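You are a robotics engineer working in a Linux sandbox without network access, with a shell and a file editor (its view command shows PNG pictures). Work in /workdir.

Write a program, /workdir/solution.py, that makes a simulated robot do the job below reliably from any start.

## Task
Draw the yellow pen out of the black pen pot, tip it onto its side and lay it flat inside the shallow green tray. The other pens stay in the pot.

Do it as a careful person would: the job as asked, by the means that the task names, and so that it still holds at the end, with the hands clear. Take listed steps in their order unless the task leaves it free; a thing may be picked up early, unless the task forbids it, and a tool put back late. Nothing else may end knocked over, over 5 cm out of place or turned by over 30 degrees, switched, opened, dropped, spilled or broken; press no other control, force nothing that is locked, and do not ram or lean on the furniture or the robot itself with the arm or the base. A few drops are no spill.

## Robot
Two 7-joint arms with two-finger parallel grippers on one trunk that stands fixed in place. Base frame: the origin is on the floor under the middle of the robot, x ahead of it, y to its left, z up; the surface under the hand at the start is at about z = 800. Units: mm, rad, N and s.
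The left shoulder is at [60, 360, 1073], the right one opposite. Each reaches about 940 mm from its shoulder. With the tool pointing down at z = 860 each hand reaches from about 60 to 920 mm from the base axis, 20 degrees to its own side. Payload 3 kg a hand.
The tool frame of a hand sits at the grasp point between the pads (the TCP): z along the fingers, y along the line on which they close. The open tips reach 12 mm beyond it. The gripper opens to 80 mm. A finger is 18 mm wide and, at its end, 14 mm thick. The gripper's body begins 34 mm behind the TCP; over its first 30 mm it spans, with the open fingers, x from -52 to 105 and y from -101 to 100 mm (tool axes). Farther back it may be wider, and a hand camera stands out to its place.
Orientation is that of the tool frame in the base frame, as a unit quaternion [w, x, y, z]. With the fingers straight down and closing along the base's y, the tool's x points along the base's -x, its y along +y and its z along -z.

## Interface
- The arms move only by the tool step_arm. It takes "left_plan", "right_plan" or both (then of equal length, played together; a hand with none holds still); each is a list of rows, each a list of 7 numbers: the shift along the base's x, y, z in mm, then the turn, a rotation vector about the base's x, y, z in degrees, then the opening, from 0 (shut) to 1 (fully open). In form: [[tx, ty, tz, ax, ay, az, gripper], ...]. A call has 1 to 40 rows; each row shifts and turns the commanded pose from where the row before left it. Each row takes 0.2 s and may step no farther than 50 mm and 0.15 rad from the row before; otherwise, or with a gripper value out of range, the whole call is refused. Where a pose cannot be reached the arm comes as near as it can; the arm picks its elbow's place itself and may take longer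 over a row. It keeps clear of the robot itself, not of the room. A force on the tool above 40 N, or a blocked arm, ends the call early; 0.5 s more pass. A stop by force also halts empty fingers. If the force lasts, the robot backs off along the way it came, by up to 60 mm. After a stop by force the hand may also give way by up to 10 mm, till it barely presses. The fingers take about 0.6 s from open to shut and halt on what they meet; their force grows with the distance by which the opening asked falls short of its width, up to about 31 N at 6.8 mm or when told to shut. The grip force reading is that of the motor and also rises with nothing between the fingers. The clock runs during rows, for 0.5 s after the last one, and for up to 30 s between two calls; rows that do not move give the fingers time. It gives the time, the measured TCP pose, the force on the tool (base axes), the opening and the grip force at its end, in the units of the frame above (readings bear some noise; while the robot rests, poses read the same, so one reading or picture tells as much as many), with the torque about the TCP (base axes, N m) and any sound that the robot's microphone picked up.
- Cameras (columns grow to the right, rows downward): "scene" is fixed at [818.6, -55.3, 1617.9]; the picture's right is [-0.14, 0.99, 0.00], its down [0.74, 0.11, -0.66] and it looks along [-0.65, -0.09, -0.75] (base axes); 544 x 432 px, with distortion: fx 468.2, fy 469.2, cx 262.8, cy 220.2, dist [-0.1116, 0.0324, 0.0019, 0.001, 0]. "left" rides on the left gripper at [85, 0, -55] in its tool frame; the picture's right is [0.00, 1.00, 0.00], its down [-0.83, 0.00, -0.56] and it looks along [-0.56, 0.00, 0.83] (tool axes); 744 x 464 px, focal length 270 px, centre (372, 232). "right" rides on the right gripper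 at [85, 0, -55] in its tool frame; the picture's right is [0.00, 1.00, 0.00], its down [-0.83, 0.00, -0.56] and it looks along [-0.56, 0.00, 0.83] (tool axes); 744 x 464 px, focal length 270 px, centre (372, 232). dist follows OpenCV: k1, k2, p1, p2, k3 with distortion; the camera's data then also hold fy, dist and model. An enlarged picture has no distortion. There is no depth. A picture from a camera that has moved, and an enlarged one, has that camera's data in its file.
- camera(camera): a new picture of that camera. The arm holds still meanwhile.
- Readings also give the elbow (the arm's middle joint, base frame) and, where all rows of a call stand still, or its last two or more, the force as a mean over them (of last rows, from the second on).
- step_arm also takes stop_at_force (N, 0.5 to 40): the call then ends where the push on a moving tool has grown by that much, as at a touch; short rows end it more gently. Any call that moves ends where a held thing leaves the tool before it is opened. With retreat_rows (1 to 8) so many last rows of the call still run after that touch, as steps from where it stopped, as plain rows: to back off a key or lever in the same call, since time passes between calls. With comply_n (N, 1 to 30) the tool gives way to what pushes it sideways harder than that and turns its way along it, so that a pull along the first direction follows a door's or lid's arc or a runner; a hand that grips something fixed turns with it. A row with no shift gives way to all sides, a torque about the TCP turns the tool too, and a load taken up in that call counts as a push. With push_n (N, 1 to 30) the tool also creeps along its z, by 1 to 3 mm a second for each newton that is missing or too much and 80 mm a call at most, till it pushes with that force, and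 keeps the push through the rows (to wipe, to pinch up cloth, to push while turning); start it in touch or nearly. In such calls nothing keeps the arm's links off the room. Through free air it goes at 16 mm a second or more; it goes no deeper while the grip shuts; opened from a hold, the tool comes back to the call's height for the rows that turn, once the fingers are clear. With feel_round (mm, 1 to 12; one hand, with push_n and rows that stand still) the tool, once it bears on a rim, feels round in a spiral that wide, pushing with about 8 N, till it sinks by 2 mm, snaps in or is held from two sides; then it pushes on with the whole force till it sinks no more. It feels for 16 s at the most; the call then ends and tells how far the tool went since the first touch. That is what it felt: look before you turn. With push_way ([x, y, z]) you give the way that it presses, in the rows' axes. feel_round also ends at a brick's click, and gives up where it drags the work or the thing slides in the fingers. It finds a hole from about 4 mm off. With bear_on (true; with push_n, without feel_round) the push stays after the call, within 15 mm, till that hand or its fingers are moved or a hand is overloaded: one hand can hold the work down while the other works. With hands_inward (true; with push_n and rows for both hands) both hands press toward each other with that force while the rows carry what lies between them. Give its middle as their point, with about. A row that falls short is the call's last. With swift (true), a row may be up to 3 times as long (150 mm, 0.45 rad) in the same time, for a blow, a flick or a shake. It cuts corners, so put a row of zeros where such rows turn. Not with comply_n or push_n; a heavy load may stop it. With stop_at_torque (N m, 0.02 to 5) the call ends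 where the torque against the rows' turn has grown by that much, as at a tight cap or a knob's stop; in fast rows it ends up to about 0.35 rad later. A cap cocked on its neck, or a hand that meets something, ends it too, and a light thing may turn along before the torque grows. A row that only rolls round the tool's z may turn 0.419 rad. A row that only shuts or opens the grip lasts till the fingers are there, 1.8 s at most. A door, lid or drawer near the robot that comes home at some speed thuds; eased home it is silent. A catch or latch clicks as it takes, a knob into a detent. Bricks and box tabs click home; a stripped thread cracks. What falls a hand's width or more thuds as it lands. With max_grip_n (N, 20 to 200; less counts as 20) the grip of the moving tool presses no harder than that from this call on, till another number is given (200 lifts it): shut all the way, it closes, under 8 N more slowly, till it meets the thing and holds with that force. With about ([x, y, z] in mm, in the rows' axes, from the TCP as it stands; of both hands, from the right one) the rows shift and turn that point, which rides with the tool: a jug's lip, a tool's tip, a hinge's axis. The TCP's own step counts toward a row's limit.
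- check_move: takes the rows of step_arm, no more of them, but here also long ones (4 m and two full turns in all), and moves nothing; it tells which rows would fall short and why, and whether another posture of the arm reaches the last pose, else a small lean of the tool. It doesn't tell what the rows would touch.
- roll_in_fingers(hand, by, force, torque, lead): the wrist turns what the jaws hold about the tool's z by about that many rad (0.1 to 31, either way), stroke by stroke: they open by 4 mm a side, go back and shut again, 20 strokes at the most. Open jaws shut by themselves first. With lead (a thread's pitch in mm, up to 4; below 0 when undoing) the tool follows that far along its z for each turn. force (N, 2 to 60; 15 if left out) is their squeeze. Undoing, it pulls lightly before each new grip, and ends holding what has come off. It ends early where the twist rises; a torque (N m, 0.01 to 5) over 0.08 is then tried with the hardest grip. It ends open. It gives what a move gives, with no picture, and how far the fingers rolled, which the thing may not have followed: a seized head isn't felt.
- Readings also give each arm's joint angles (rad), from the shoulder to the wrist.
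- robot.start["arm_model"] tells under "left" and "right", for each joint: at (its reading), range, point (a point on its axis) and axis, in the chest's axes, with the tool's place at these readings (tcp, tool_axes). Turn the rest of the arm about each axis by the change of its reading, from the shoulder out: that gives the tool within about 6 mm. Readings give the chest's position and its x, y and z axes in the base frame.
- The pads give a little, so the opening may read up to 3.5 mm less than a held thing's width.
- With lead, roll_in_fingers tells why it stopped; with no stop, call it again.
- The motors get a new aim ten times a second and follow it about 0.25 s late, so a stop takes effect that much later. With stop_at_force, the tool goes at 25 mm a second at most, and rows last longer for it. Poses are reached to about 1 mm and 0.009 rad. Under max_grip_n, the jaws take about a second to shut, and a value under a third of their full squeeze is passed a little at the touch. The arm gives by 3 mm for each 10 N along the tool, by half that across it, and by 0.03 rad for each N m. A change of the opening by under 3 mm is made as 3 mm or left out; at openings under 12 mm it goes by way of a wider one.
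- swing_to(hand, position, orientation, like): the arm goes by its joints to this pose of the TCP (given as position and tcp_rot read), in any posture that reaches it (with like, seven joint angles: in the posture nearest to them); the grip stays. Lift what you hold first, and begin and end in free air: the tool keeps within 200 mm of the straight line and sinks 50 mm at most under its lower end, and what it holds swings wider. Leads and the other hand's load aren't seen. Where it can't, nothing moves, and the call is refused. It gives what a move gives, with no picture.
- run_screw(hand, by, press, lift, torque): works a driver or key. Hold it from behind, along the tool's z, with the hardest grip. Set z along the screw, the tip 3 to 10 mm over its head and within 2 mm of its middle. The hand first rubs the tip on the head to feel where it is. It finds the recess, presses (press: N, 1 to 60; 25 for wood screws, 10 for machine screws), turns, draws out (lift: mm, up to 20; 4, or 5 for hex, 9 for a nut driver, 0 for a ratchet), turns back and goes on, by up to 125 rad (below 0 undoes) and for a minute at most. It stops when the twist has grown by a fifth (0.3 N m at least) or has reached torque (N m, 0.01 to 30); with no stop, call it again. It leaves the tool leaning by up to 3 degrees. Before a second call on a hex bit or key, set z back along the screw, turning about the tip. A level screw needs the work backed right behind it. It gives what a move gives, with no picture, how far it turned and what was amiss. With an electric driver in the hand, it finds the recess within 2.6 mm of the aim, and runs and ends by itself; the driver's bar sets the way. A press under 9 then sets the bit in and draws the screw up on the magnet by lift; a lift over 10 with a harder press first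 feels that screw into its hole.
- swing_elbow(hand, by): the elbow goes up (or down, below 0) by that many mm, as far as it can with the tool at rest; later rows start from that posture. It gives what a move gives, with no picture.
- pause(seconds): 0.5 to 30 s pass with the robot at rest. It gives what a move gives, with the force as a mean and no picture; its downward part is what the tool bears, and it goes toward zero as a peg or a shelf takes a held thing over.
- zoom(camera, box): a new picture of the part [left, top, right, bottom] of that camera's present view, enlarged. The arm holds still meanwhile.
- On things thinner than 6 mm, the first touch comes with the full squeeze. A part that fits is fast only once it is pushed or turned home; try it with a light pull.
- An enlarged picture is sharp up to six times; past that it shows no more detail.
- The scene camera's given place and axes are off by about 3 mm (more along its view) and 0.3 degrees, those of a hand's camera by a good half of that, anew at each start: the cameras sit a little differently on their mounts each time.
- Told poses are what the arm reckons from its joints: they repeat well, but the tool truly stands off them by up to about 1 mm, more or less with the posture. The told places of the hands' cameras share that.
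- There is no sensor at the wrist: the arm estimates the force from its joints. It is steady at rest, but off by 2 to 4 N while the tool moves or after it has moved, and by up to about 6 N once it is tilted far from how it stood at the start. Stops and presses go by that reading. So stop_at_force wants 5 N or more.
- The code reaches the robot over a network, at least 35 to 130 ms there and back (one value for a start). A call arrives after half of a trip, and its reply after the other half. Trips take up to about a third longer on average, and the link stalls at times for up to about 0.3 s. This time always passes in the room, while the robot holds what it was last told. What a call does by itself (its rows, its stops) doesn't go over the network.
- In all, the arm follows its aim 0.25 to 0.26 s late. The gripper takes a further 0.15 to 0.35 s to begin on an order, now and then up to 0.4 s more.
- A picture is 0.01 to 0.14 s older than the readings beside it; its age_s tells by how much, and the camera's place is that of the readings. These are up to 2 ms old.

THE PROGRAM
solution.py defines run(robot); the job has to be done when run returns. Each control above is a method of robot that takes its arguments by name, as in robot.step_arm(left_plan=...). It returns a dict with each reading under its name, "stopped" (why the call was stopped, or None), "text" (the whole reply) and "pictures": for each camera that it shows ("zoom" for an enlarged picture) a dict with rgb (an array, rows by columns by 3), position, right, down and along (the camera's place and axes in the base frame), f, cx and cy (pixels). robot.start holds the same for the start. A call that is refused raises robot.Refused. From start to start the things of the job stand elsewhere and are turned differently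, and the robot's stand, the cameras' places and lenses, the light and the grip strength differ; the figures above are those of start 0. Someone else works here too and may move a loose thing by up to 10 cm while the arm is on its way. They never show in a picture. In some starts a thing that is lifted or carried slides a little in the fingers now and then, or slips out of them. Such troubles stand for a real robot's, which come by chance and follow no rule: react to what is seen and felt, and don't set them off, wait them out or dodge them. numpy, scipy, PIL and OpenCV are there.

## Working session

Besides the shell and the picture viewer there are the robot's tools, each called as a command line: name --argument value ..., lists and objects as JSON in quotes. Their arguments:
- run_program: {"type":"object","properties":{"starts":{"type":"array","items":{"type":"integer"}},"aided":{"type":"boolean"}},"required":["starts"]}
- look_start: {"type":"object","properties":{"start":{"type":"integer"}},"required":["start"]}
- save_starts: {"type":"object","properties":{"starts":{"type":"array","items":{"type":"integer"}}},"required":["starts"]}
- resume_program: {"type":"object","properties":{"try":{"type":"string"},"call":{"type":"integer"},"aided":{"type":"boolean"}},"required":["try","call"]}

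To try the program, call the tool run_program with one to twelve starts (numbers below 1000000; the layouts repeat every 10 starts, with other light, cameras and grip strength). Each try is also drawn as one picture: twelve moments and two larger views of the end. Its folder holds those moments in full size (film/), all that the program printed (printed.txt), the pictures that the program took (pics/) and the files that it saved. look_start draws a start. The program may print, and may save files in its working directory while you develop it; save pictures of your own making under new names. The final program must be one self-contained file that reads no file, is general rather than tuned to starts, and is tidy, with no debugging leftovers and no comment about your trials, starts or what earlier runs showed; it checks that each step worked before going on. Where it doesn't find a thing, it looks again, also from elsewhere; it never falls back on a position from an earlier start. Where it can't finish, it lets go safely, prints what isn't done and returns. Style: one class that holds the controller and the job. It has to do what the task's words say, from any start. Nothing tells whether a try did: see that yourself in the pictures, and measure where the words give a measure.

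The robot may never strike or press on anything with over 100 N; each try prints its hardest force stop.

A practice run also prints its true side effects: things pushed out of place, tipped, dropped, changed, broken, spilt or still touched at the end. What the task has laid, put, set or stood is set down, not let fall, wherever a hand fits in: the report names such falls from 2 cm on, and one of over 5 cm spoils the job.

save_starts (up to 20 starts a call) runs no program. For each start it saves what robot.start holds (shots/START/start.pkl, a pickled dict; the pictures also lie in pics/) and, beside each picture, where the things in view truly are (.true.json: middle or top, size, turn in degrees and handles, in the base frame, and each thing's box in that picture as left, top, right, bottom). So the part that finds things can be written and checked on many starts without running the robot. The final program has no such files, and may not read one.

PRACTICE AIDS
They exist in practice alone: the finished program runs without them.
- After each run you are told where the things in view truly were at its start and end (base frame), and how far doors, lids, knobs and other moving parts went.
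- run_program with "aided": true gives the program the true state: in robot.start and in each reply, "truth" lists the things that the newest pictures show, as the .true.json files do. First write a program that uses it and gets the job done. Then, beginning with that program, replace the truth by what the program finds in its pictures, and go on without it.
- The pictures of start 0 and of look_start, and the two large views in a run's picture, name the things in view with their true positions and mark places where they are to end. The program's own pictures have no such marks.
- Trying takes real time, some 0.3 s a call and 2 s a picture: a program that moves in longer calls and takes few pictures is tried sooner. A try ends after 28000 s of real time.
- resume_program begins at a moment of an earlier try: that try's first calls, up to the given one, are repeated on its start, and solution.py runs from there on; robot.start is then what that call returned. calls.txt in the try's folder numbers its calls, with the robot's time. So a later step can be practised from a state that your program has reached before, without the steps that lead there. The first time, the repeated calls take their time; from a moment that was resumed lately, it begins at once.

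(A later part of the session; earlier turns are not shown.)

```bash
cd /workdir; ls runs | tail -30; cat dev/head.py
```

```text
008_start108
008_start109
009_start0
009_start4
010_start0
010_start1
010_start2
010_start3
010_start4
010_start5
010_start6
010_start7
011_start0
011_start1
011_start2
011_start3
011_start4
011_start5
011_start6
011_start7
011_start8
011_start9
012_start10
012_start11
012_start12
012_start13
012_start14
012_start15
012_start18
012_start9
"""Draw the yellow pen out of the pen pot and lay it flat in the green tray.

One hand takes the pen by its cap at a slant, draws it out clear of the rim, tips it level and
sets it down along the tray. Lengths are in mm and angles in degrees, in the robot's base frame.
A pose is a pair of the TCP's position and the matrix whose columns are the tool's axes.
"""
from itertools import combinations, product
from types import SimpleNamespace

import cv2
import numpy as np
from scipy.ndimage import binary_erosion
from scipy.optimize import least_squares
from scipy.spatial.transform import Rotation

UP = np.array([0.0, 0.0, 1.0])
TABLE_Z = 800.0
WORK_LOW = np.array([120.0, -750.0, TABLE_Z - 12])
WORK_HIGH = np.array([740.0, 750.0, TABLE_Z + 170])

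PEN_LENGTH, PEN_RADIUS, CAP_LENGTH = 135.0, 5.2, 34.0
POT_RADIUS, POT_HEIGHT, POT_WALL = 35.5, 85.0, 3.0
TRAY_SIZE = np.array([200.0, 140.0])
TRAY_HEIGHT, TRAY_FLOOR = 25.0, 4.0

# Bands of least hue, greatest hue and least saturation; glare makes a colour paler.
COLOURS = {
    "yellow": [(33, 70, 0.58), (43, 70, 0.50), (49, 70, 0.40)],
    "orange": [(12, 31, 0.62)],
    "red": [(-18, 11, 0.52)],
    "green": [(88, 165, 0.30)],
    "blue": [(195, 260, 0.50)],
    "tray": [(88, 165, 0.17)],
    "wood": [(15, 48, 0.15)],
}
OTHER_PENS = ("orange", "red", "green", "blue")


# ---------------------------------------------------------------- geometry

def unit(vector):
    return np.asarray(vector, float) / np.linalg.norm(vector)


def heading(angle):
    """The level direction at this angle from the base's x."""
    return np.array([np.cos(np.radians(angle)), np.sin(np.radians(angle)), 0.0])


def bearing(vector):
    return np.degrees(np.arctan2(vector[1], vector[0]))


def wrapped(angle, middle=0.0):
    """The same angle, within half a turn of middle."""
    return (angle - middle + 180.0) % 360.0 - 180.0 + middle


def pen_ends(middle, axis):
    return middle - axis * PEN_LENGTH / 2, middle + axis * PEN_LENGTH / 2


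def across(axis):
    """Two unit vectors square to the axis and to each other."""
    first = unit(np.cross(axis, np.eye(3)[np.argmin(np.abs(axis))]))
    return first, np.cross(axis, first)


# ---------------------------------------------------------------- pictures

def lens(picture):
    matrix = np.array([[picture["f"], 0.0, picture["cx"]],
                       [0.0, picture.get("fy", picture["f"]), picture["cy"]],
                       [0.0, 0.0, 1.0]])
    return matrix, np.asarray(picture.get("dist", np.zeros(5)), float)


def camera_axes(picture):
    return np.array([picture["right"], picture["down"], picture["along"]], float)


def project(picture, points):
    """The pixels at which points appear; those behind or far beside the camera land outside."""
    local = (np.reshape(points, (-1, 3)) - picture["position"]) @ camera_axes(picture).T
    x, y = (local[:, :2] / np.maximum(local[:, 2:], 1e-3)).T
    matrix, (k1, k2, p1, p2, k3) = lens(picture)
    square = np.minimum(x * x + y * y, 1.5)
    radial = 1 + square * (k1 + square * (k2 + square * k3))
    bent_x = x * radial + 2 * p1 * x * y + p2 * (square + 2 * x * x)
    bent_y = y * radial + p1 * (square + 2 * y * y) + 2 * p2 * x * y
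    return np.column_stack([bent_x, bent_y]) * np.diag(matrix)[:2] + matrix[:2, 2]


def sight_line(picture, pixel):
    flat = cv2.undistortPoints(np.array([[pixel]], float), *lens(picture))[0, 0]
    return unit(np.append(flat, 1.0) @ camera_axes(picture))


def pixel_size(picture, point):
    """How many mm a pixel spans at this point."""
    return float((point - picture["position"]) @ picture["along"]) / picture["f"]


def hsv(picture):
    if "hsv" not in picture:
        smooth = cv2.GaussianBlur(picture["rgb"].astype(np.float32) / 255, (0, 0), 0.7)
        picture["hsv"] = cv2.cvtColor(smooth, cv2.COLOR_RGB2HSV)
    return picture["hsv"]


def colour_mask(picture, colour):
    hue, saturation, value = np.moveaxis(hsv(picture), -1, 0)
    bands = [((hue - low) % 360 <= high - low) & (saturation > least)
             for low, high, least in COLOURS[colour]]
    return np.any(bands, axis=0) & (value > 0.08)


def sample(picture, layer, points):
    """What a per-pixel layer holds where the points appear; NaN outside the picture."""
    column, row = np.round(np.clip(project(picture, points), -1, 1e5)).astype(int).T
    inside = (column >= 0) & (column < layer.shape[1]) & (row >= 0) & (row < layer.shape[0])
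    values = np.full(len(column), np.nan)
    values[inside] = layer[row[inside], column[inside]]
    return values


def patches(picture, colour):
    """The patches of one colour that lie wholly inside a picture."""
    mask = colour_mask(picture, colour).astype(np.uint8)
    if picture["f"] > 500:
        mask = cv2.morphologyEx(mask, cv2.MORPH_OPEN, np.ones((3, 3), np.uint8))
    found = []
    for contour in cv2.findContours(mask, cv2.RETR_EXTERNAL, cv2.CHAIN_APPROX_SIMPLE)[0]:
        hull = cv2.convexHull(contour)[:, 0].astype(np.float32)
        if cv2.contourArea(hull) < 5 or hull.min() < 1 or np.any(
                hull.max(axis=0) > np.array(mask.shape[::-1]) - 2):
            continue
        middle, sides, _ = cv2.minAreaRect(hull)
        found.append(SimpleNamespace(picture=picture, hull=hull, sides=np.sort(sides) + 1,
                                     line=sight_line(picture, middle)))
    return found


def miss(patch, point):
    """How far the patch's sight line passes from a point."""
    return np.linalg.norm(np.cross(point - patch.picture["position"], patch.line))


def size_at(patch, point):
    return patch.sides * pixel_size(patch.picture, point)


def cap_sized(patch, point):
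    short, long = size_at(patch, point)
    return 3.5 < short < 19 and 7 < long < 1.5 * CAP_LENGTH


def meeting_point(seen):
    """The point nearest to the sight lines of these patches."""
    squares = [np.eye(3) - np.outer(patch.line, patch.line) for patch in seen]
    pulls = [square @ patch.picture["position"] for square, patch in zip(squares, seen)]
    return np.linalg.lstsq(sum(squares), sum(pulls), rcond=None)[0]


def cap_spots(pictures, colour):
    """Places where cap-sized patches of a colour meet from two or more views, surest first."""
    views = [patches(picture, colour) for picture in pictures]
    spots = []
    for first, second in combinations(views, 2):
        for pair in product(first, second):
            if abs(pair[0].line @ pair[1].line) > 0.98:
                continue
            point = meeting_point(pair)
            if np.any(point < WORK_LOW) or np.any(point > WORK_HIGH):
                continue
            near = [[patch for patch in view if miss(patch, point) < 9 and cap_sized(patch, point)]
                    for view in views]
            seen = [min(view, key=lambda patch: miss(patch, point)) for view in near if view]
            if (all(any(patch is other for other in seen) for patch in pair)
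                    and max(size_at(patch, point)[1] for patch in seen) > 0.45 * CAP_LENGTH):
                gap = np.mean([miss(patch, point) for patch in seen])
                spots.append(SimpleNamespace(point=point, seen=seen, gap=gap))
    distinct = []
    for spot in sorted(spots, key=lambda spot: (-len(spot.seen), spot.gap)):
        if all(np.linalg.norm(spot.point - other.point) > 14 for other in distinct):
            distinct.append(spot)
    return distinct


def fit_cap(seen, point, axis):
    """Fit a cylinder of a cap's size to the outlines of patches, from a first guess.

    Each view may be shifted a little, as a camera sits slightly off its told place.
    Gives the cap's middle, its axis and the worst view's misfit.
    """
    angles = np.linspace(0, 2 * np.pi, 24, endpoint=False)
    ways = np.column_stack([np.cos(angles), np.sin(angles)])
    sideways = np.array(across(axis))
    scales = [pixel_size(patch.picture, point) for patch in seen]
    slacks = [1.0 + 0.003 * np.linalg.norm(point - patch.picture["position"]) for patch in seen]
    extents = [(patch.hull @ ways.T).max(axis=0) + 0.5 for patch in seen]

    def misfits(guess):
        along = unit(axis + guess[3:5] @ sideways)
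        ring = guess[:3] + PEN_RADIUS * ways @ np.array(across(along))
        body = np.vstack([ring + along * CAP_LENGTH / 2, ring - along * CAP_LENGTH / 2])
        shifts = guess[5:].reshape(-1, 2)
        return [((project(patch.picture, body) @ ways.T).max(axis=0) - extent) * scale + ways @ shift
                for patch, extent, scale, shift in zip(seen, extents, scales, shifts)]

    def residuals(guess):
        return np.concatenate([*misfits(guess), guess[5:] / np.repeat(slacks, 2)])

    start = np.concatenate([point, np.zeros(2 + 2 * len(seen))])
    best = least_squares(residuals, start, x_scale="jac", max_nfev=40).x
    shifts = np.linalg.norm(best[5:].reshape(-1, 2), axis=1)
    worst = max(max(np.sqrt(np.mean(part ** 2)), 0.3 * shift / slack)
                for part, shift, slack in zip(misfits(best), shifts, slacks))
    return best[:3], unit(axis + best[3:5] @ sideways), worst


def follow_barrel(seen, cap, axis):
    """The axis, near the given one, along which a grey barrel stands out most, and how clearly."""
    tries = axis + np.array(list(product(np.linspace(-0.24, 0.24, 41), repeat=2))) @ across(axis)
    tries /= np.linalg.norm(tries, axis=1, keepdims=True)
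    stretch = np.linspace(CAP_LENGTH / 2 + 5, PEN_LENGTH - CAP_LENGTH / 2 - 4, 14)
    scores = np.zeros(len(tries))
    for patch in seen:
        picture = patch.picture
        anchor = picture["position"] + patch.line * (patch.line @ (cap - picture["position"]))
        line = anchor - tries[:, None] * stretch[:, None]
        side = unit(np.cross(axis, patch.line))
        for sign in (1, -1):
            (inner, outer), (lit, beside) = (
                [sample(picture, hsv(picture)[..., channel], line + side * sign * offset)
                 for offset in (2.5, 7.5)] for channel in (1, 2))
            contrast = np.clip(outer - inner + 0.3 * (lit - beside), 0, 0.2) * (inner < 0.25)
            scores += np.nan_to_num(contrast).reshape(len(tries), -1).mean(axis=1) / (2 * len(seen))
    return unit(tries[scores >= 0.97 * scores.max()].mean(axis=0)), scores.max()


def pen_from(seen, axes=None):
    """The pen whose cap these patches show, or None. Its axis points from its tip to its cap."""
    point = meeting_point(seen)
    if axes is None:
        axes = [UP, heading(0), heading(60), heading(120)]
    cap, axis, worst = min((fit_cap(seen, point, axis) for axis in axes), key=lambda fit: fit[2])
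    if worst > 1.0:
        return None
    upright = abs(axis[2]) > 0.6
    if upright:
        axis = axis * np.sign(axis[2])
    else:
        axis, clearness = max((follow_barrel(seen, cap, way) for way in (axis, -axis)),
                              key=lambda found: found[1])
        if clearness < 0.04:
            return None
    middle = cap - axis * (PEN_LENGTH - CAP_LENGTH) / 2
    return SimpleNamespace(cap=cap, middle=middle, axis=axis, upright=upright, seen=seen)


def pens_in(pictures, colour):
    """The pens of one colour that the pictures show; views that disagree are left out."""
    pens = []
    for spot in cap_spots(pictures, colour):
        choices = [list(some) for count in range(len(spot.seen), 1, -1)
                   for some in combinations(spot.seen[::-1], count)]
        pen = next(filter(None, map(pen_from, choices)), None)
        if pen:
            pens.append(pen)
    return pens


def pot_round(pens):
    """The middle of the pot's foot, from pens that stand in it and lean on its rim."""
    feet = np.median([pen_ends(pen.middle, pen.axis)[0][:2] for pen in pens], axis=0)
    at_rim = np.array([(pen.cap + pen.axis * (TABLE_Z + POT_HEIGHT - pen.cap[2]) / pen.axis[2])[:2]
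                       for pen in pens])

    def residuals(middle):
        gaps = np.linalg.norm(at_rim - middle, axis=1) - (POT_RADIUS - POT_WALL - PEN_RADIUS)
        return np.append(gaps, 0.2 * (middle - feet))

    return np.append(least_squares(residuals, feet, loss="soft_l1").x, TABLE_Z)


def tray_in(picture):
    """The green tray, if the picture shows all of it: its middle and its long way."""
    cell = 2.0
    xs, ys = np.arange(0.0, WORK_HIGH[0] + 100, cell), np.arange(WORK_LOW[1], WORK_HIGH[1], cell)
    plan = np.stack(np.meshgrid(xs, ys, [TABLE_Z], indexing="ij"), axis=-1).reshape(-1, 3)
    green = colour_mask(picture, "tray")
    footprint = np.logical_and(*(sample(picture, green, plan + UP * height) == 1
                                 for height in (TRAY_FLOOR, TRAY_HEIGHT - 1)))
    footprint = cv2.morphologyEx(footprint.reshape(len(xs), -1).astype(np.uint8), cv2.MORPH_OPEN,
                                 np.ones((4, 4), np.uint8))
    count, labels, stats, middles = cv2.connectedComponentsWithStats(footprint)
    areas = stats[1:, cv2.CC_STAT_AREA] * cell ** 2
    if count < 2 or areas.max() < 3000:
        return None
    near = np.linalg.norm(middles[1:] - middles[1 + areas.argmax()], axis=1) * cell < 140
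    parts = np.isin(labels, 1 + np.flatnonzero(near & (areas > 800)))
    middle, sides, angle = cv2.minAreaRect(plan[parts.ravel(), :2].astype(np.float32))
    if np.any(np.abs(np.sort(sides)[::-1] + cell - TRAY_SIZE) > 12):
        return None
    return SimpleNamespace(middle=np.array([*middle, TABLE_Z]),
                           yaw=angle if sides[0] > sides[1] else angle + 90)


def bare_bench(picture):
    """Where a picture shows the bench's wood; pale things with a warm cast are left out."""
    wood, saturation = colour_mask(picture, "wood"), hsv(picture)[..., 1]
    usual = np.median(saturation[wood]) if wood.any() else 1.0
    bare = (wood & (saturation > 0.68 * usual)).astype(np.uint8)
    return cv2.morphologyEx(bare, cv2.MORPH_CLOSE, np.ones((5, 5), np.uint8))


def clutter_round(pen, pot, pictures):
    """Balls that fill what stands near a pen, the pot and the tray apart.

    A place is empty if a view shows bench, tray or pen behind it, or if nothing holds it up.
    """
    cell = 8.0
    span = np.arange(-20, 21) * cell
    zs, xs, ys = np.meshgrid(TABLE_Z + np.arange(11, 170, cell), pen.middle[0] + span,
                             pen.middle[1] + span, indexing="ij")
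    places = np.stack([xs, ys, zs], axis=-1)
    behind = []
    for picture in pictures:
        clear = bare_bench(picture) | colour_mask(picture, "tray")
        ends = np.clip(project(picture, pen_ends(pen.middle, pen.axis)), -1e4, 1e4).astype(int)
        width = 3.5 * PEN_RADIUS / max(pixel_size(picture, pen.middle), 0.3)
        cv2.line(clear, ends[0].tolist(), ends[1].tolist(), 1, 1 + int(width))
        behind.append(sample(picture, clear, places).reshape(zs.shape))
    filled = (np.sum(np.equal(behind, 0), axis=0) > 1) & ~np.any(np.equal(behind, 1), axis=0)
    if pot is not None:
        filled &= np.hypot(xs - pot[0], ys - pot[1]) > POT_RADIUS + 16
    for below, level in zip(filled, filled[1:]):
        level &= cv2.dilate(below.astype(np.uint8), np.ones((3, 3), np.uint8)) > 0
    surface = filled & ~binary_erosion(filled)
    return np.column_stack([places[surface], np.full(surface.sum(), cell / 2)])
```

```bash
cd /workdir; cat dev/tail.py | head -520
```

```text
# ---------------------------------------------------------------- the hand

SHOULDER = {"left": np.array([60.0, 360.0, 1073.0]), "right": np.array([60.0, -360.0, 1073.0])}
INWARD = {"left": -1.0, "right": 1.0}
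OTHER = {"left": "right", "right": "left"}
FULL_OPENING = 80.0
TRAVEL_Z = TABLE_Z + 245
RELEASE_OPENING = 26.0
FLOOR_GAP = 3.0
HOVER = 130.0


def tool_axes(axis, way, slant):
    """Fingers that come in along way and meet a pen of this axis at slant degrees.

    The camera is on the side of the pen's lower end.
    """
    way = unit(way - axis * (way @ axis))
    sine, cosine = np.sin(np.radians(slant)), np.cos(np.radians(slant))
    z, x = way * sine - axis * cosine, -way * cosine - axis * sine
    return np.column_stack([x, np.cross(z, x), z])


def facing(angle):
    """Fingers straight down, with the camera looking out toward this heading."""
    return tool_axes(UP, heading(angle), 0.0)


def moved(pose, shift):
    return pose[0] + shift, pose[1]


def swing_and_twist(hand, axes):
    """The tool's lean from straight down and its roll, in rad, wound as that wrist can turn."""
    swing = Rotation.align_vectors([axes[:, 2]], [-UP])[0]
    twist = wrapped(bearing(swing.inv().apply(-axes[:, 0])), 65 * INWARD[hand])
    return np.append(swing.as_rotvec(), np.radians(twist))


def path(hand, start, goal, shares):
    """The poses at these shares of the way from one pose to another."""
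    first, last = swing_and_twist(hand, start[1]), swing_and_twist(hand, goal[1])
    poses = []
    for share in shares:
        turn = first + share * (last - first)
        axes = Rotation.from_rotvec(turn[:3]).as_matrix() @ facing(np.degrees(turn[3]))
        poses.append((start[0] + share * (goal[0] - start[0]), axes))
    return poses


def steps_needed(hand, start, goal, stride, turn):
    change = swing_and_twist(hand, goal[1]) - swing_and_twist(hand, start[1])
    angle = np.linalg.norm(change[:3]) + abs(change[3])
    return int(np.ceil(max(1.0, np.linalg.norm(goal[0] - start[0]) / stride, angle / turn)))


def rows_along(poses, opening):
    return [[*map(float, after[0] - before[0]),
             *map(float, Rotation.from_matrix(after[1] @ before[1].T).as_rotvec(degrees=True)),
             opening / FULL_OPENING] for before, after in zip(poses, poses[1:])]


def hand_boxes(opening):
    """Lower and upper corners, in tool axes, of boxes that enclose the hand."""
    boxes = [[(-20, -102, -135), (20, 102, -34)], [(-46, -46, -230), (46, 46, -100)],
             [(-53, -18, -84), (-18, 18, -45)], [(20, -7, -100), (80, 7, -66)],
             [(72, -15, -85), (111, 15, -49)]]
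    finger = [(0, 14.5, -8, 12), (8, 20, -16, -8), (10, 26, -35, -16)]
    for side, (inner, outer, back, front) in product((1, -1), finger):
        low, high = sorted([side * (opening / 2 + inner), side * (opening / 2 + outer)])
        boxes.append([(-9.5, low, back), (9.5, high, front)])
    return np.array(boxes, float)


def reach_below(axes, opening):
    """How far the hand's lowest corner lies under the TCP."""
    return -np.min(hand_boxes(opening) * axes[2], axis=1).sum(axis=1).min()


def clearance(poses, opening, balls):
    """The least gap between the hand, at any of the poses, and balls given as x, y, z, radius."""
    boxes = hand_boxes(opening)
    gaps = []
    for position, axes in poses:
        local = ((balls[:, :3] - position) @ axes)[:, None]
        outside = np.maximum(np.maximum(boxes[:, 0] - local, local - boxes[:, 1]), 0)
        gaps.append((np.linalg.norm(outside, axis=2) - balls[:, 3:]).min(initial=np.inf))
    return min(gaps)


def string_of_balls(start, end, radius):
    count = 2 + int(np.linalg.norm(end - start) / 5)
    return np.column_stack([np.linspace(start, end, count), np.full(count, radius)])


def laying_slant(slant):
    """The nearest slant at which the hand can bring a level pen down to the tray's floor."""
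    return np.clip(slant, 60.0, 100.0)


def stands(cap):
    return cap[2] > TABLE_Z + POT_HEIGHT


def room_in_tray(tray, middle, axis):
    """How far inside the tray's walls a pen stays; below zero if it sticks out."""
    ways = np.array([heading(tray.yaw), heading(tray.yaw + 90)])
    offsets = (np.array(pen_ends(middle, axis)) - tray.middle) @ ways.T
    return np.min(TRAY_SIZE / 2 - np.abs(offsets))


# ---------------------------------------------------------------- the job

class PenJob:
    """Moves the arms, looks, and does the job. A step that fails raises RuntimeError."""

    ROUNDS = 12
    STATIONS = [(330, 0), (330, 220), (330, -240), (480, 0), (270, 100), (480, -200)]

    def __init__(self, robot):
        self.robot = robot
        self.readings = robot.start
        self.opening = {"left": FULL_OPENING, "right": FULL_OPENING}
        self.hand = "right"
        self.tray = None
        self.pot = None
        self.other_pens = {}
        self.clutter = np.empty((0, 4))
        self.wide_views = []
        self.failed_grasps = []
        self.disturbed = False
        self.grip = None
        self.expected_cap = None
        self.set_down = False

    # ---- arms

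    def pose(self, hand=None):
        hand = hand or self.hand
        w, x, y, z = self.readings[f"{hand}_tcp_rot"]
        return (np.array(self.readings[f"{hand}_position"], float),
                Rotation.from_quat([x, y, z, w]).as_matrix())

    def play(self, plans, **options):
        """Play the rows of one or both hands; gives why they were stopped, or None."""
        for first in range(0, len(next(iter(plans.values()))), 40):
            chunk = {f"{hand}_plan": rows[first:first + 40] for hand, rows in plans.items()}
            self.readings = self.robot.step_arm(**chunk, **options)
            if self.readings["stopped"]:
                return self.readings["stopped"]
        return None

    def move_hands(self, goals, stride=30.0, **options):
        """Ease the hands to their poses, by stride mm a row on average, and check they got there."""
        count = max(steps_needed(hand, self.pose(hand), goal, stride, 0.09)
                    for hand, goal in goals.items())
        shares = np.linspace(0, 1, count + 1)
        shares = shares ** 2 * (3 - 2 * shares)
        stopped = self.play({hand: rows_along(path(hand, self.pose(hand), goal, shares),
                                              self.opening[hand])
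                             for hand, goal in goals.items()}, **options)
        self.check_arrival(goals, stopped)

    def check_arrival(self, goals, stopped):
        if self.grip and not self.holding():
            raise RuntimeError("the pen has left the fingers")
        for hand, goal in goals.items():
            if steps_needed(hand, self.pose(hand), goal, 5.0, 0.07) > 1:
                raise RuntimeError(f"the {hand} hand fell short: {stopped or 'out of reach'}")

    def move(self, goal, stride=30.0, **options):
        self.move_hands({self.hand: goal}, stride, **options)

    def can_reach(self, goals):
        poses = [self.pose()]
        for goal in goals:
            count = steps_needed(self.hand, poses[-1], goal, 200.0, 0.6)
            poses += path(self.hand, poses[-1], goal, np.linspace(0, 1, count + 1)[1:])
        rows = rows_along(poses, self.opening[self.hand])
        try:
            reply = self.robot.check_move(**{f"{self.hand}_plan": rows})
        except self.robot.Refused:
            return False
        return "every row is in reach" in reply["text"]

    def set_opening(self, opening):
        self.opening[self.hand] = opening
        self.play({self.hand: [[0, 0, 0, 0, 0, 0, opening / FULL_OPENING]] * 2})

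    def holding(self):
        return self.opening[self.hand] == 0 and 6 < self.readings[f"{self.hand}_width"] < 15

    def rise(self, height=TRAVEL_Z):
        """Go straight up, if the hand is lower than that."""
        lacking = height - self.pose()[0][2]
        if lacking > 5:
            self.move(moved(self.pose(), UP * lacking), 20.0)

    def use_hand(self, hand):
        """Work with this hand from now on, and send the other one aside."""
        self.hand, idle = hand, OTHER[hand]
        aside = np.array([340.0, -520.0 * INWARD[idle], TRAVEL_Z + 130])
        self.move_hands({idle: (aside, facing(45 * INWARD[idle]))})

    def hand_for(self, cap):
        """The pen is first taken from the tray's side; later the hand in use goes on."""
        if self.pot is not None:
            return self.hand
        return "left" if self.tray.middle[1] > (cap[1] if stands(cap) else 0.0) else "right"

    # ---- looking

    def picture(self, camera=None):
        camera = camera or self.hand
        return self.robot.camera(camera=camera)["pictures"][camera]

    def enlarged(self, view, point, reach):
        """An enlarged picture of what lies within reach of a point in the hand's present view."""
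        size = np.array(view["rgb"].shape[1::-1])
        half = max(reach / max(pixel_size(view, point), 1e-3), 40.0)
        middle = np.clip(project(view, point)[0], 0, size)
        box = np.concatenate([np.maximum(middle - half, 0), np.minimum(middle + half, size)])
        return self.robot.zoom(camera=self.hand, box=box.astype(int).tolist())["pictures"]["zoom"]

    def note_tray(self, pictures):
        """Take the tray's place from the first picture that shows all of it."""
        tray = next(filter(None, map(tray_in, pictures)), None)
        self.tray = tray or self.tray
        return tray is not None

    def survey(self, station):
        """Look over the bench with both hands and the scene camera."""
        self.rise()
        x, y = station
        self.move_hands({hand: (np.array([x, y - 180.0 * INWARD[hand], TRAVEL_Z + 125]), facing(0))
                         for hand in INWARD})
        pictures = [self.picture(camera) for camera in (self.hand, OTHER[self.hand], "scene")]
        self.note_tray(pictures)
        return pictures

    def close_views(self, point):
        """Enlarged pictures of a place from one side after another, growing in number."""
        outward = bearing(point - SHOULDER[self.hand])
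        height = max(TRAVEL_Z, point[2] + 145)
        back = 0.62 * (height + 55 - point[2]) - 85
        views, self.wide_views = [], []
        for offset in (-10, 70, 30, 115, -65):
            angle = outward + offset * INWARD[self.hand]
            goal = np.append((point - heading(angle) * back)[:2], height), facing(angle)
            if self.can_reach([goal]):
                self.move(goal)
                view = self.picture()
                self.note_tray([view])
                self.wide_views.append(view)
                views.append(self.enlarged(view, point, 95.0 if stands(point) else 125.0))
                if len(views) > 1:
                    yield views

    def inspect(self, point):
        """The yellow pen, if a close look finds its cap near this point.

        One that has slipped or been missed is looked at from every side, and so is what lies round it.
        """
        self.rise()
        pen = None
        for views in self.close_views(point):
            pen = min(pens_in(views, "yellow"), key=lambda pen: np.linalg.norm(pen.cap - point),
                      default=None)
            if (pen and not self.disturbed) or (
                    len(views) > 2 and not any(patches(view, "yellow") for view in views)):
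                break
        if pen and pen.upright:
            self.note_pot(views, pen)
        if pen and self.disturbed:
            self.clutter = clutter_round(pen, self.pot, [*self.wide_views, self.picture("scene")])
        return pen

    def note_pot(self, views, yellow):
        """Find the pens that stand with the yellow one, and from them the pot."""
        self.other_pens = {colour: pen for colour in OTHER_PENS
                           for pen in pens_in(views, colour)
                           if pen.upright and np.linalg.norm(pen.cap - yellow.cap) < 4 * POT_RADIUS}
        self.pot = pot_round([yellow, *self.other_pens.values()])

    def find_pen(self):
        """Look where the pen should be, else search the bench; the tray is noted on the way."""
        if self.expected_cap is not None:
            pen = self.inspect(self.expected_cap)
            if pen:
                return pen
        pictures, tried = [], []
        for station in self.STATIONS:
            pictures = self.survey(station) + pictures[:2]
            if self.tray is None:
                continue
            spots = [spot for spot in cap_spots(pictures, "yellow")
                     if all(np.linalg.norm(spot.point - point) > 30 for point in tried)]
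            for spot in spots[:3]:
                tried.append(spot.point)
                self.use_hand(self.hand_for(spot.point))
                pen = self.inspect(spot.point)
                if pen:
                    return pen
        raise LookupError(f"the {'yellow pen' if self.tray else 'green tray'} cannot be found")

    def tray_below(self):
        """Find the tray afresh while the pen is held, from higher up and aside if need be."""
        above = self.pose()
        for shift in ((0, 0, 0), (0, 0, 130), (40, 130, 180), (40, -130, 180)):
            if any(shift):
                goal = moved(above, np.array(shift, float))
                if not self.can_reach([goal]):
                    continue
                self.move(goal)
            if self.note_tray(self.picture(camera) for camera in (self.hand, "scene")):
                return
        raise LookupError("the green tray cannot be found")

    def green_below(self):
        """Whether the tray's floor is seen where it should be, beside the pen and the fingers."""
        view = self.picture()
        position, axes = self.pose()
        floor = np.array([self.tray.middle + heading(self.tray.yaw) * long + UP * TRAY_FLOOR
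                          + heading(self.tray.yaw + 90) * wide
                          for long, wide in product(range(-75, 76, 10), range(-45, 46, 10))])
        ahead, beside, _ = ((floor - position) @ axes).T
        seen = sample(view, colour_mask(view, "tray"), floor[(ahead > 15) & (np.abs(beside) > 18)])
        return np.sum(seen == 0) <= 0.15 * len(seen) + 2

    # ---- planning

    def obstacles(self):
        """The tray's rim, the pot, the other pens and the clutter that was seen, as balls."""
        ends = [self.tray.middle + UP * (TRAY_HEIGHT - 2)
                + heading(self.tray.yaw) * long * (TRAY_SIZE[0] / 2 - 1.5)
                + heading(self.tray.yaw + 90) * wide * (TRAY_SIZE[1] / 2 - 1.5)
                for long, wide in ((1, 1), (1, -1), (-1, -1), (-1, 1), (1, 1))]
        balls = [string_of_balls(start, end, 2.0) for start, end in zip(ends, ends[1:])]
        balls += [string_of_balls(*pen_ends(pen.middle, pen.axis), PEN_RADIUS)
                  for pen in self.other_pens.values()]
        if self.pot is not None:
            balls += [[[*(self.pot + heading(angle) * POT_RADIUS + UP * height), 4.0]]
                      for angle in range(0, 360, 15) for height in np.linspace(10, POT_HEIGHT - 3, 5)]
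        return np.vstack([*balls, self.clutter])

    @staticmethod
    def grasp(pen, grip):
        """The poses clear above the pen, close before it, and at which to shut.

        A standing pen is gripped a little off centre, so that shutting tips it away from the rim.
        A lying one may be met askew; shutting then turns it square.
        """
        axis, foot = pen.axis, pen_ends(pen.middle, pen.axis)[0]
        if pen.upright:
            closing = tool_axes(axis, grip.way, grip.slant)[:, 1]
            leaning = heading(bearing(axis)) * min(0.0015 * grip.opening, np.linalg.norm(axis[:2]))
            axis = unit(axis - closing * (closing @ leaning))
        axes = (Rotation.from_rotvec(UP * np.radians(grip.skew)).as_matrix()
                @ tool_axes(axis * grip.sense, grip.way, grip.slant))
        shut = foot + axis * (PEN_LENGTH / 2 + grip.along * grip.sense) - axes[:, 2] * grip.depth, axes
        back = -axes[:, 2] if pen.upright else UP
        return moved(shut, UP * 85 + back * 80), moved(shut, UP * 30 + back * 45), shut

    def standing_grips(self, pen):
        """Slanted grips on the cap; best from the side to which the pen leans, clear of the rest.

        Steeper ones serve for a pen that lies slantwise in the pot; the tray's floor then levels it.
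        """
        liked = bearing(pen.cap - SHOULDER[self.hand]) + 45 * INWARD[self.hand]
        if 0.07 < np.linalg.norm(pen.axis[:2]) < 0.3:
            inward = bearing(-pen.axis)
            liked = inward + np.clip(wrapped(liked - inward), -50, 50)
        grips = []
        for turn, (sense, slant), opening, from_end in product(
                range(-180, 180, 6), ((1, 60), (1, 48), (1, 36), (-1, 115), (-1, 128)), (32, 22), (20, 12)):
            way = heading(liked + turn)
            axes = tool_axes(pen.axis * sense, way, slant)
            lean = np.degrees(np.arccos(np.clip(-axes[2, 2], -1, 1)))
            camera_turn = wrapped(bearing(axes[:, 2] - axes[:, 0]) - liked)
            cost = (0.06 * abs(camera_turn) + 0.3 * (32 - opening) + 0.3 * (20 - from_end)
                    + 0.3 * abs(slant - laying_slant(slant)) + 0.5 * max(0.0, lean - 70))
            if lean < 85 and (sense > 0 or lean < 30):
                grips.append(SimpleNamespace(way=way, slant=slant, skew=0.0, sense=sense, depth=4.0,
                                             along=sense * (PEN_LENGTH / 2 - from_end),
                                             opening=opening, cost=cost))
        return grips

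    def lying_grips(self, pen):
        """Grips from above with the very fingertips; best square to the pen and at its middle."""
        liked = bearing(pen.middle - SHOULDER[self.hand]) + 45 * INWARD[self.hand]
        return [SimpleNamespace(way=-UP, slant=90.0 + lean, skew=skew, sense=sense, along=along,
                                depth=8.0 + 0.16 * abs(lean), opening=opening + 0.35 * abs(skew),
                                cost=0.06 * (abs(along) + abs(skew)) + 0.2 * (abs(lean) + 32 - opening)
                                + 0.02 * abs(wrapped(bearing(pen.axis * sense) + skew - liked)))
                for sense, along, skew, lean, opening in product(
                    (1, -1), range(-54, 55, 9), (-40, -20, 0, 20, 40), (-15, 0, 15), (32, 19))]

    def ways_out(self, pen, shut, grip):
        """The poses that draw the pen clear, each with its stride.

        A standing pen goes up more steeply than it leans, so that it doesn't rub on the rim and rock
        the pot; once out, it leaves the other pens on the tray's side and begins to tip.
        """
        if not pen.upright:
            return [(moved(shut, UP * 12), 3.0), (moved(shut, UP * 165), 14.0)]
        outward = heading(bearing(pen.axis))
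        slope = pen.axis @ outward / pen.axis[2]
        way = UP + outward * max(0.0, slope - 0.19)
        eased = moved(shut, way * 10 - outward * min(1.5, 10 * slope))
        drawn = moved(eased, way * (POT_HEIGHT + 18))
        turn = np.clip(wrapped(bearing(self.tray.middle - pen.middle) - bearing(outward)), -70, 70)
        tipping = Rotation.from_rotvec(unit(np.cross(pen.axis, grip.way)) * np.radians(15))
        tipped = (drawn[0] + heading(bearing(outward) + turn) * 70 + UP * 30,
                  tipping.as_matrix() @ drawn[1])
        return [(eased, 3.0), (drawn, 12.0), (tipped, 16.0)]

    def plan_grip(self, pen):
        """The grip with the most room from which the arm also reaches the tray, or None."""
        balls = self.obstacles()
        ranked = []
        for grip in self.standing_grips(pen) if pen.upright else self.lying_grips(pen):
            above, ready, shut = self.grasp(pen, grip)
            poses = [moved(shut, (ready[0] - shut[0]) * share) for share in np.linspace(0, 1, 6)]
            gap = min(clearance([*poses, above], grip.opening, balls),
                      clearance([shut], 2 * PEN_RADIUS, balls))
            failures = sum(steps_needed(self.hand, failed, shut, 28.0, 0.3) == 1
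                           for failed in self.failed_grasps)
            if gap > -1.5:
                ranked.append((grip.cost - min(gap, 9.0) - 2 * min(gap, 3.0) + 8 * failures, grip))
        out_of_reach = []
        for _, grip in sorted(ranked, key=lambda entry: entry[0]):
            legs = list(self.grasp(pen, grip))
            if len(out_of_reach) > 60:
                break
            if any(steps_needed(self.hand, pose, legs[-1], 40.0, 0.08) == 1 for pose in out_of_reach):
                continue
            out_of_reach.append(legs[-1])
            legs += [pose for pose, _ in self.ways_out(pen, legs[-1], grip)]
            if self.can_reach(legs) and self.plan_place(grip, self.tray, TRAY_FLOOR, legs):
                return grip
        return None

    def plan_place(self, grip, area, floor, legs=()):
        """Where and which way round to lay the pen, after these legs; None if there is no way."""
        balls = self.obstacles()
        start = legs[-1] if legs else self.pose()
        dip = 4.0 * np.clip(grip.along / 40, -1, 1)
        ranked = []
        for half_turn, skew, aside in product((0, 180), range(-40, 41, 10), range(-30, 31, 15)):
            way = heading(area.yaw + half_turn + skew)
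            middle = area.middle + heading(area.yaw + 90) * aside + UP * floor
            if room_in_tray(area, middle, way) < 24:
                continue
            axes = tool_axes(unit(way + UP * np.tan(np.radians(dip))), -UP, laying_slant(grip.slant))
            position = middle + way * grip.along - axes[:, 2] * grip.depth
            position[2] = middle[2] + reach_below(axes, RELEASE_OPENING) + FLOOR_GAP
            descent = self.way_down((position, axes), way, grip)
            gap = clearance(descent, RELEASE_OPENING, balls)
            wrist = np.linalg.norm((position - axes[:, 2] * 210 - SHOULDER[self.hand])[:2])
            roll = abs(swing_and_twist(self.hand, axes)[3] - swing_and_twist(self.hand, start[1])[3])
            cost = (0.12 * abs(skew) + 0.12 * abs(aside) + 0.04 * max(0.0, 420 - wrist) + 0.5 * roll
                    - min(gap, 13.0))
            if gap > 3:
                ranked.append((cost, SimpleNamespace(descent=descent, middle=middle, way=way)))
        for _, place in sorted(ranked, key=lambda entry: entry[0])[:16]:
            place.route = self.carrying_route(grip, start, place.descent[0], balls)
            if self.can_reach([*legs, *place.route, *place.descent[2::3]]):
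                return place
        return None

    @staticmethod
    def way_down(low, way, grip):
        """The poses from high over the tray down to the low one, on an arc round the pen's far end.

        A pen that has drooped in the fingers so lands on that end and is levelled without a push.
        """
        lever = PEN_LENGTH / 2 + abs(grip.along)
        onward = -way * np.clip(grip.along / 30, -1, 1)
        angles = np.radians([52, 44, 36, 28, 20, 12, 4])
        arc = [moved(low, lever * (onward * (np.cos(angles[-1]) - np.cos(angle))
                                   + UP * (np.sin(angle) - np.sin(angles[-1]))))
               for angle in angles]
        return [moved(low, UP * HOVER), moved(arc[0], UP * (low[0][2] + HOVER - arc[0][0][2])), *arc]

    def carrying_route(self, grip, start, hover, balls):
        """Straight there if the hand and even a drooping pen pass everything, else over the top."""
        poses = path(self.hand, start, hover, np.linspace(0, 1, 16))
        slants = np.radians(grip.slant - np.sign(grip.along) * np.array([0.0, 15.0, 30.0]))
        axes_in_hand = -np.column_stack([np.sin(slants), np.zeros(3), np.cos(slants)])
        pens = np.vstack([np.linspace(*pen_ends([0.0, 0.0, grip.depth] - axis * grip.along, axis), 10)
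                          for axis in axes_in_hand])
        swept = np.vstack([position + pens @ axes.T for position, axes in poses])
        pen_gap = np.min(np.linalg.norm(swept[:, None] - balls[:, :3], axis=2) - balls[:, 3])
        if pen_gap > 22 and clearance(poses, 0.0, balls) > 20:
            return [hover]
        height = max(start[0][2], TRAVEL_Z - 25)
        return [moved(pose, UP * (height - pose[0][2])) for pose in (start, hover)] + [hover]

    # ---- steps of the job

    def lies_in_tray(self, pen):
        return (abs(pen.axis[2]) < 0.13 and pen.cap[2] < TABLE_Z + TRAY_FLOOR + PEN_RADIUS + 8
                and room_in_tray(self.tray, pen.middle, pen.axis) > 0)

    def settle(self, pen):
        """A pen seen lying about level and low lies flat on the bench or on the tray's floor."""
        floor = TRAY_FLOOR if room_in_tray(self.tray, pen.middle, pen.axis) > 0 else 0.0
        height = TABLE_Z + floor + PEN_RADIUS
        if abs(pen.axis[2]) < 0.11 and abs(pen.cap[2] - height) < 6:
            pen.axis = heading(bearing(pen.axis))
            pen.middle[2] = pen.cap[2] = height
        return pen

    @staticmethod
    def cap_seen_at(pen, view, tolerance):
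        """The yellow patch where the cap is thought to be; None if it may be hidden or out of view."""
        ends = pen.cap + np.outer([-1, 1], pen.axis) * (CAP_LENGTH / 2 + tolerance)
        if np.isnan(sample(view, view["rgb"][..., 0], ends)).any():
```

```bash
cd /workdir; sed -n '520,800p' dev/tail.py; cat dev/fault.py; cat dev/trace.py; cat dev/build.sh
```

```text
        if np.isnan(sample(view, view["rgb"][..., 0], ends)).any():
            return None
        patch = min(patches(view, "yellow"), key=lambda patch: miss(patch, pen.cap), default=None)
        if patch and miss(patch, pen.cap) < tolerance:
            return patch
        if pen.upright:
            raise RuntimeError("the pen is no longer where it was")
        return None

    def take(self, pen, grip):
        """Come in on the pen, checking its place on the way, shut on it and draw it clear."""
        self.set_opening(grip.opening)
        above, ready, shut = self.grasp(pen, grip)
        self.failed_grasps.append(shut)
        self.move(above)
        self.cap_seen_at(pen, self.picture(), 12.0)
        self.move(ready, 6.0, stop_at_force=10)
        patch = self.cap_seen_at(pen, self.enlarged(self.picture(), pen.cap, 45.0), 8.0)
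        if patch:
            pen = self.settle(pen_from(pen.seen + [patch], [pen.axis]) or pen)
        shut = self.grasp(pen, grip)[-1]
        self.move(moved(shut, unit(ready[0] - shut[0]) * 10), 6.0, stop_at_force=10)
        self.move(shut, 1.5, stop_at_force=10)
        self.cap_seen_at(pen, self.picture(), 9.0)
        self.set_opening(0.0)
        if not self.holding():
            raise RuntimeError("the fingers did not get the pen")
        self.grip, self.set_down, self.expected_cap = grip, False, None
        self.failed_grasps.clear()
        for goal, stride in self.ways_out(pen, shut, grip):
            self.move(goal, stride)

    def go_over(self, place):
        if place is None:
            raise RuntimeError("the hand has no way into the tray")
        for goal in place.route:
            self.move(goal, 22.0)

    def lower_through(self, poses):
        """Go down slowly through these poses; meeting anything on the way is a setback."""
        route = [self.pose()]
        for goal in poses:
            count = steps_needed(self.hand, route[-1], goal, 4.5, 0.05)
            route += path(self.hand, route[-1], goal, np.linspace(0, 1, count + 1)[1:])
        stopped = self.play({self.hand: rows_along(route, 0.0)}, stop_at_force=10)
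        self.check_arrival({self.hand: poses[-1]}, stopped)

    def release(self, place):
        self.expected_cap = place.middle + UP * PEN_RADIUS + place.way * self.grip.sense * (
            PEN_LENGTH - CAP_LENGTH) / 2
        self.grip = None
        self.set_opening(RELEASE_OPENING)
        self.rise()

    def lay(self):
        """Carry the pen over the tray as it stands now, and set it down."""
        for _ in range(3):
            aim = self.tray
            self.go_over(self.plan_place(self.grip, aim, TRAY_FLOOR))
            self.tray_below()
            if np.linalg.norm(self.tray.middle - aim.middle) < 20:
                break
        place = self.plan_place(self.grip, self.tray, TRAY_FLOOR)
        self.go_over(place)
        self.lower_through(place.descent[1:-2])
        if not self.green_below():
            raise RuntimeError("the tray is no longer under the pen")
        self.lower_through(place.descent[-2:])
        self.release(place)
        self.set_down, self.disturbed = True, False

    def lay_aside(self):
        """Set the held pen down on the nearest bare part of the bench."""
        self.rise()
        view = self.picture()
        wood = bare_bench(view)
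        here = np.append(self.pose()[0][:2], TABLE_Z)
        around = np.array(list(product(range(-90, 91, 10), range(-90, 91, 10), [0])), float)
        for shift in sorted(around * 2.5, key=np.linalg.norm):
            seen = sample(view, wood, here + shift + around)
            if (here + shift)[0] > 340 and np.mean(seen == 1) > 0.8:
                place = self.plan_place(self.grip, SimpleNamespace(middle=here + shift, yaw=0.0), 0.0)
                if place:
                    self.go_over(place)
                    self.lower_through(place.descent[1:])
                    self.release(place)
                    return

    def back_off(self):
        """After a setback: open the fingers if they are empty, and go up."""
        self.disturbed = True
        if not self.holding():
            self.grip = None
            if self.opening[self.hand] == 0:
                self.set_opening(RELEASE_OPENING)
        self.rise(self.pose()[0][2] + 70 if self.grip and self.pose()[0][2] < 900 else TRAVEL_Z)

    def missing_pens(self):
        """The colours of the other pens that are no longer seen standing in the pot."""
        missing = set(self.other_pens)
        if missing:
            for views in self.close_views(self.pot + UP * (PEN_LENGTH - CAP_LENGTH / 2)):
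                missing = {colour for colour in missing
                           if not any(pen.upright for pen in pens_in(views, colour))}
                if not missing:
                    break
        return sorted(missing)

    def advance(self):
        """Do what comes next; True once the pen is seen lying in the tray."""
        if self.grip is None:
            if len(self.failed_grasps) % 3 == 2:
                self.use_hand(OTHER[self.hand])
            pen = self.settle(self.find_pen())
            self.expected_cap = pen.cap
            if self.lies_in_tray(pen) and self.set_down:
                return True
            grip = self.plan_grip(pen)
            if grip is None and self.lies_in_tray(pen):
                print("The pen fell into the tray and lies too near a wall to be laid anew.")
                return True
            if grip is None:
                self.use_hand(OTHER[self.hand])
                raise RuntimeError("that hand has no way to take the pen")
            self.take(pen, grip)
        self.lay()
        return False

    def run(self):
        setbacks = (RuntimeError, self.robot.Refused)
        reason, upset = None, False
        for _ in range(self.ROUNDS):
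            try:
                if upset:
                    upset = False
                    self.back_off()
                if self.advance():
                    return self.finish()
            except setbacks as setback:
                print(f"Setback: {setback}.")
                reason, upset = setback, True
            except LookupError as lost:
                reason = lost
                break
        self.give_up(reason)

    def finish(self):
        print("The yellow pen lies flat in the green tray.")
        try:
            for colour in self.missing_pens():
                print(f"Not done: the {colour} pen is not seen in the pot.")
        except (RuntimeError, self.robot.Refused) as setback:
            print(f"The other pens could not be checked: {setback}.")

    def give_up(self, reason):
        print(f"Not done: the yellow pen is not seen lying in the tray, as {reason}.")
        try:
            self.back_off()
            if self.grip:
                self.lay_aside()
        except (RuntimeError, self.robot.Refused) as setback:
            print(f"Setback: {setback}.")
        if self.holding():
            print("The pen is still held: there was no safe place to put it down.")


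def run(robot):
    PenJob(robot).run()


def _faults(robot, log, FAULTS):
    """Practice only: makes the troubles on purpose, to try the recovery."""
    import zlib
    start = robot.start
    key = (round(start["right_position"][0]), round(start["right_position"][1]))
    kind, amount = FAULTS[zlib.crc32(start["pictures"]["scene"]["rgb"].tobytes()) % len(FAULTS)] if isinstance(FAULTS, list) else FAULTS
    import builtins; builtins.print("FAULT", kind, amount); log("FAULT", kind, amount)
    state = {"done": False, "rows": 0}
    if kind == "droop":
        old_grips, old_take, old_place = PenJob.standing_grips, PenJob.take, PenJob.plan_place
        def grips(self, pen):
            out = old_grips(self, pen)
            return [g for g in out if g.slant == 60 - amount]
        PenJob.standing_grips = grips
    if kind in ("draw", "tip", "carry"):
        old_play = PenJob.play
        def play(self, plans, **o):
            if self.grip and not state["done"]:
                state["rows"] += 1
                if state["rows"] == {"draw": 2, "tip": 3, "carry": 4}[kind]:
                    state["done"] = True
                    rows = plans[self.hand]
                    old_play(self, {self.hand: rows[:max(1, int(len(rows) * amount))]})
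                    old_play(self, {self.hand: [[0] * 6 + [0.3]] * 2})
                    old_play(self, {self.hand: [[0] * 7] * 2})
                    return "made slip"
            return old_play(self, plans, **o)
        PenJob.play = play
    if kind == "pot":
        old_take = PenJob.take
        def take(self, pen, grip):
            if not state["done"]:
                state["done"] = True
                d = np.array([*amount, 0.0])
                for p in (pen, *self.other_pens.values()):
                    p.cap, p.middle = p.cap + d, p.middle + d
                self.pot = self.pot + d; self.expected_cap = pen.cap
            old_take(self, pen, grip)
        PenJob.take = take
    if kind == "tray":
        old_lay = PenJob.lay
        def lay(self):
            if not state["done"]:
                state["done"] = True
                self.tray = SimpleNamespace(middle=self.tray.middle + [*amount[:2], 0.0], yaw=self.tray.yaw + amount[2])
            old_lay(self)
        PenJob.lay = lay


def run(robot):
    import builtins
    f = open("trace.txt", "w")
    def log(*a):
        f.write(" ".join(str(x) for x in a) + "\n"); f.flush()
    globals()["print"] = lambda *a: (builtins.print(*a), log("PRINT", *a))
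    last = {}
    class Spy:
        Refused = robot.Refused
        start = robot.start
        n = 0
        def __getattr__(self, name):
            def call(**kw):
                Spy.n += 1
                r = getattr(robot, name)(**kw)
                if name == "step_arm":
                    for h in ("left", "right"):
                        if h + "_plan" in kw:
                            log(Spy.n, h[0], r["t"], r[h + "_position"], "w", r[h + "_width"], "q", np.round(r[h + "_joint angles"], 1), (r["stopped"] or "")[:110], [l for l in r["text"].split("\n") if "sound" in l or "heard" in l] or "")
                elif name == "check_move" and "every row" not in r["text"]:
                    log(Spy.n, "check", r["text"][:150])
                elif name != "check_move":
                    log(Spy.n, name, kw.get("camera"))
                    T = r.get("truth") or []
                    for nm in ("key tray", "pen pot", "gel pen"):
                        t = [(t["centre"], t["yaw"], t["tilt"]) for t in T if t["name"] == nm][:1]
                        if t and t != last.get(nm):
                            last[nm] = t; log("     TRUE", nm, t)
                return r
            return call
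    def wrap(name, show):
        old = getattr(PenJob, name)
        def new(self, *a, **k):
            r = old(self, *a, **k)
            log("  >>", name, show(self, r))
            return r
        setattr(PenJob, name, new)
    rd = lambda v: np.round(v, 1).tolist()
    wrap("inspect", lambda s, p: p and (rd(p.middle), np.round(p.axis, 2).tolist(), len(p.seen), list(s.other_pens), s.pot is not None and rd(s.pot)))
    wrap("plan_grip", lambda s, g: g and (round(bearing(g.way)), g.along, g.opening, g.sense))
    wrap("plan_place", lambda s, p: p and (rd(p.middle), round(bearing(p.way)), len(p.route)))
    wrap("tray_below", lambda s, r: (rd(s.tray.middle), round(s.tray.yaw)))
    if "FAULTS" in globals(): _faults(robot, log, FAULTS)
    PenJob(Spy()).run()
#!/bin/bash
cd /workdir/dev
cat head.py tail.py > ../solution.py
if [ "$1" = trace ]; then cat trace.py >> ../solution.py; fi
if [ -n "$2" ]; then cat fault.py >> ../solution.py; echo "FAULTS = $2" >> ../solution.py; fi
python3 -m py_compile ../solution.py && echo built
```

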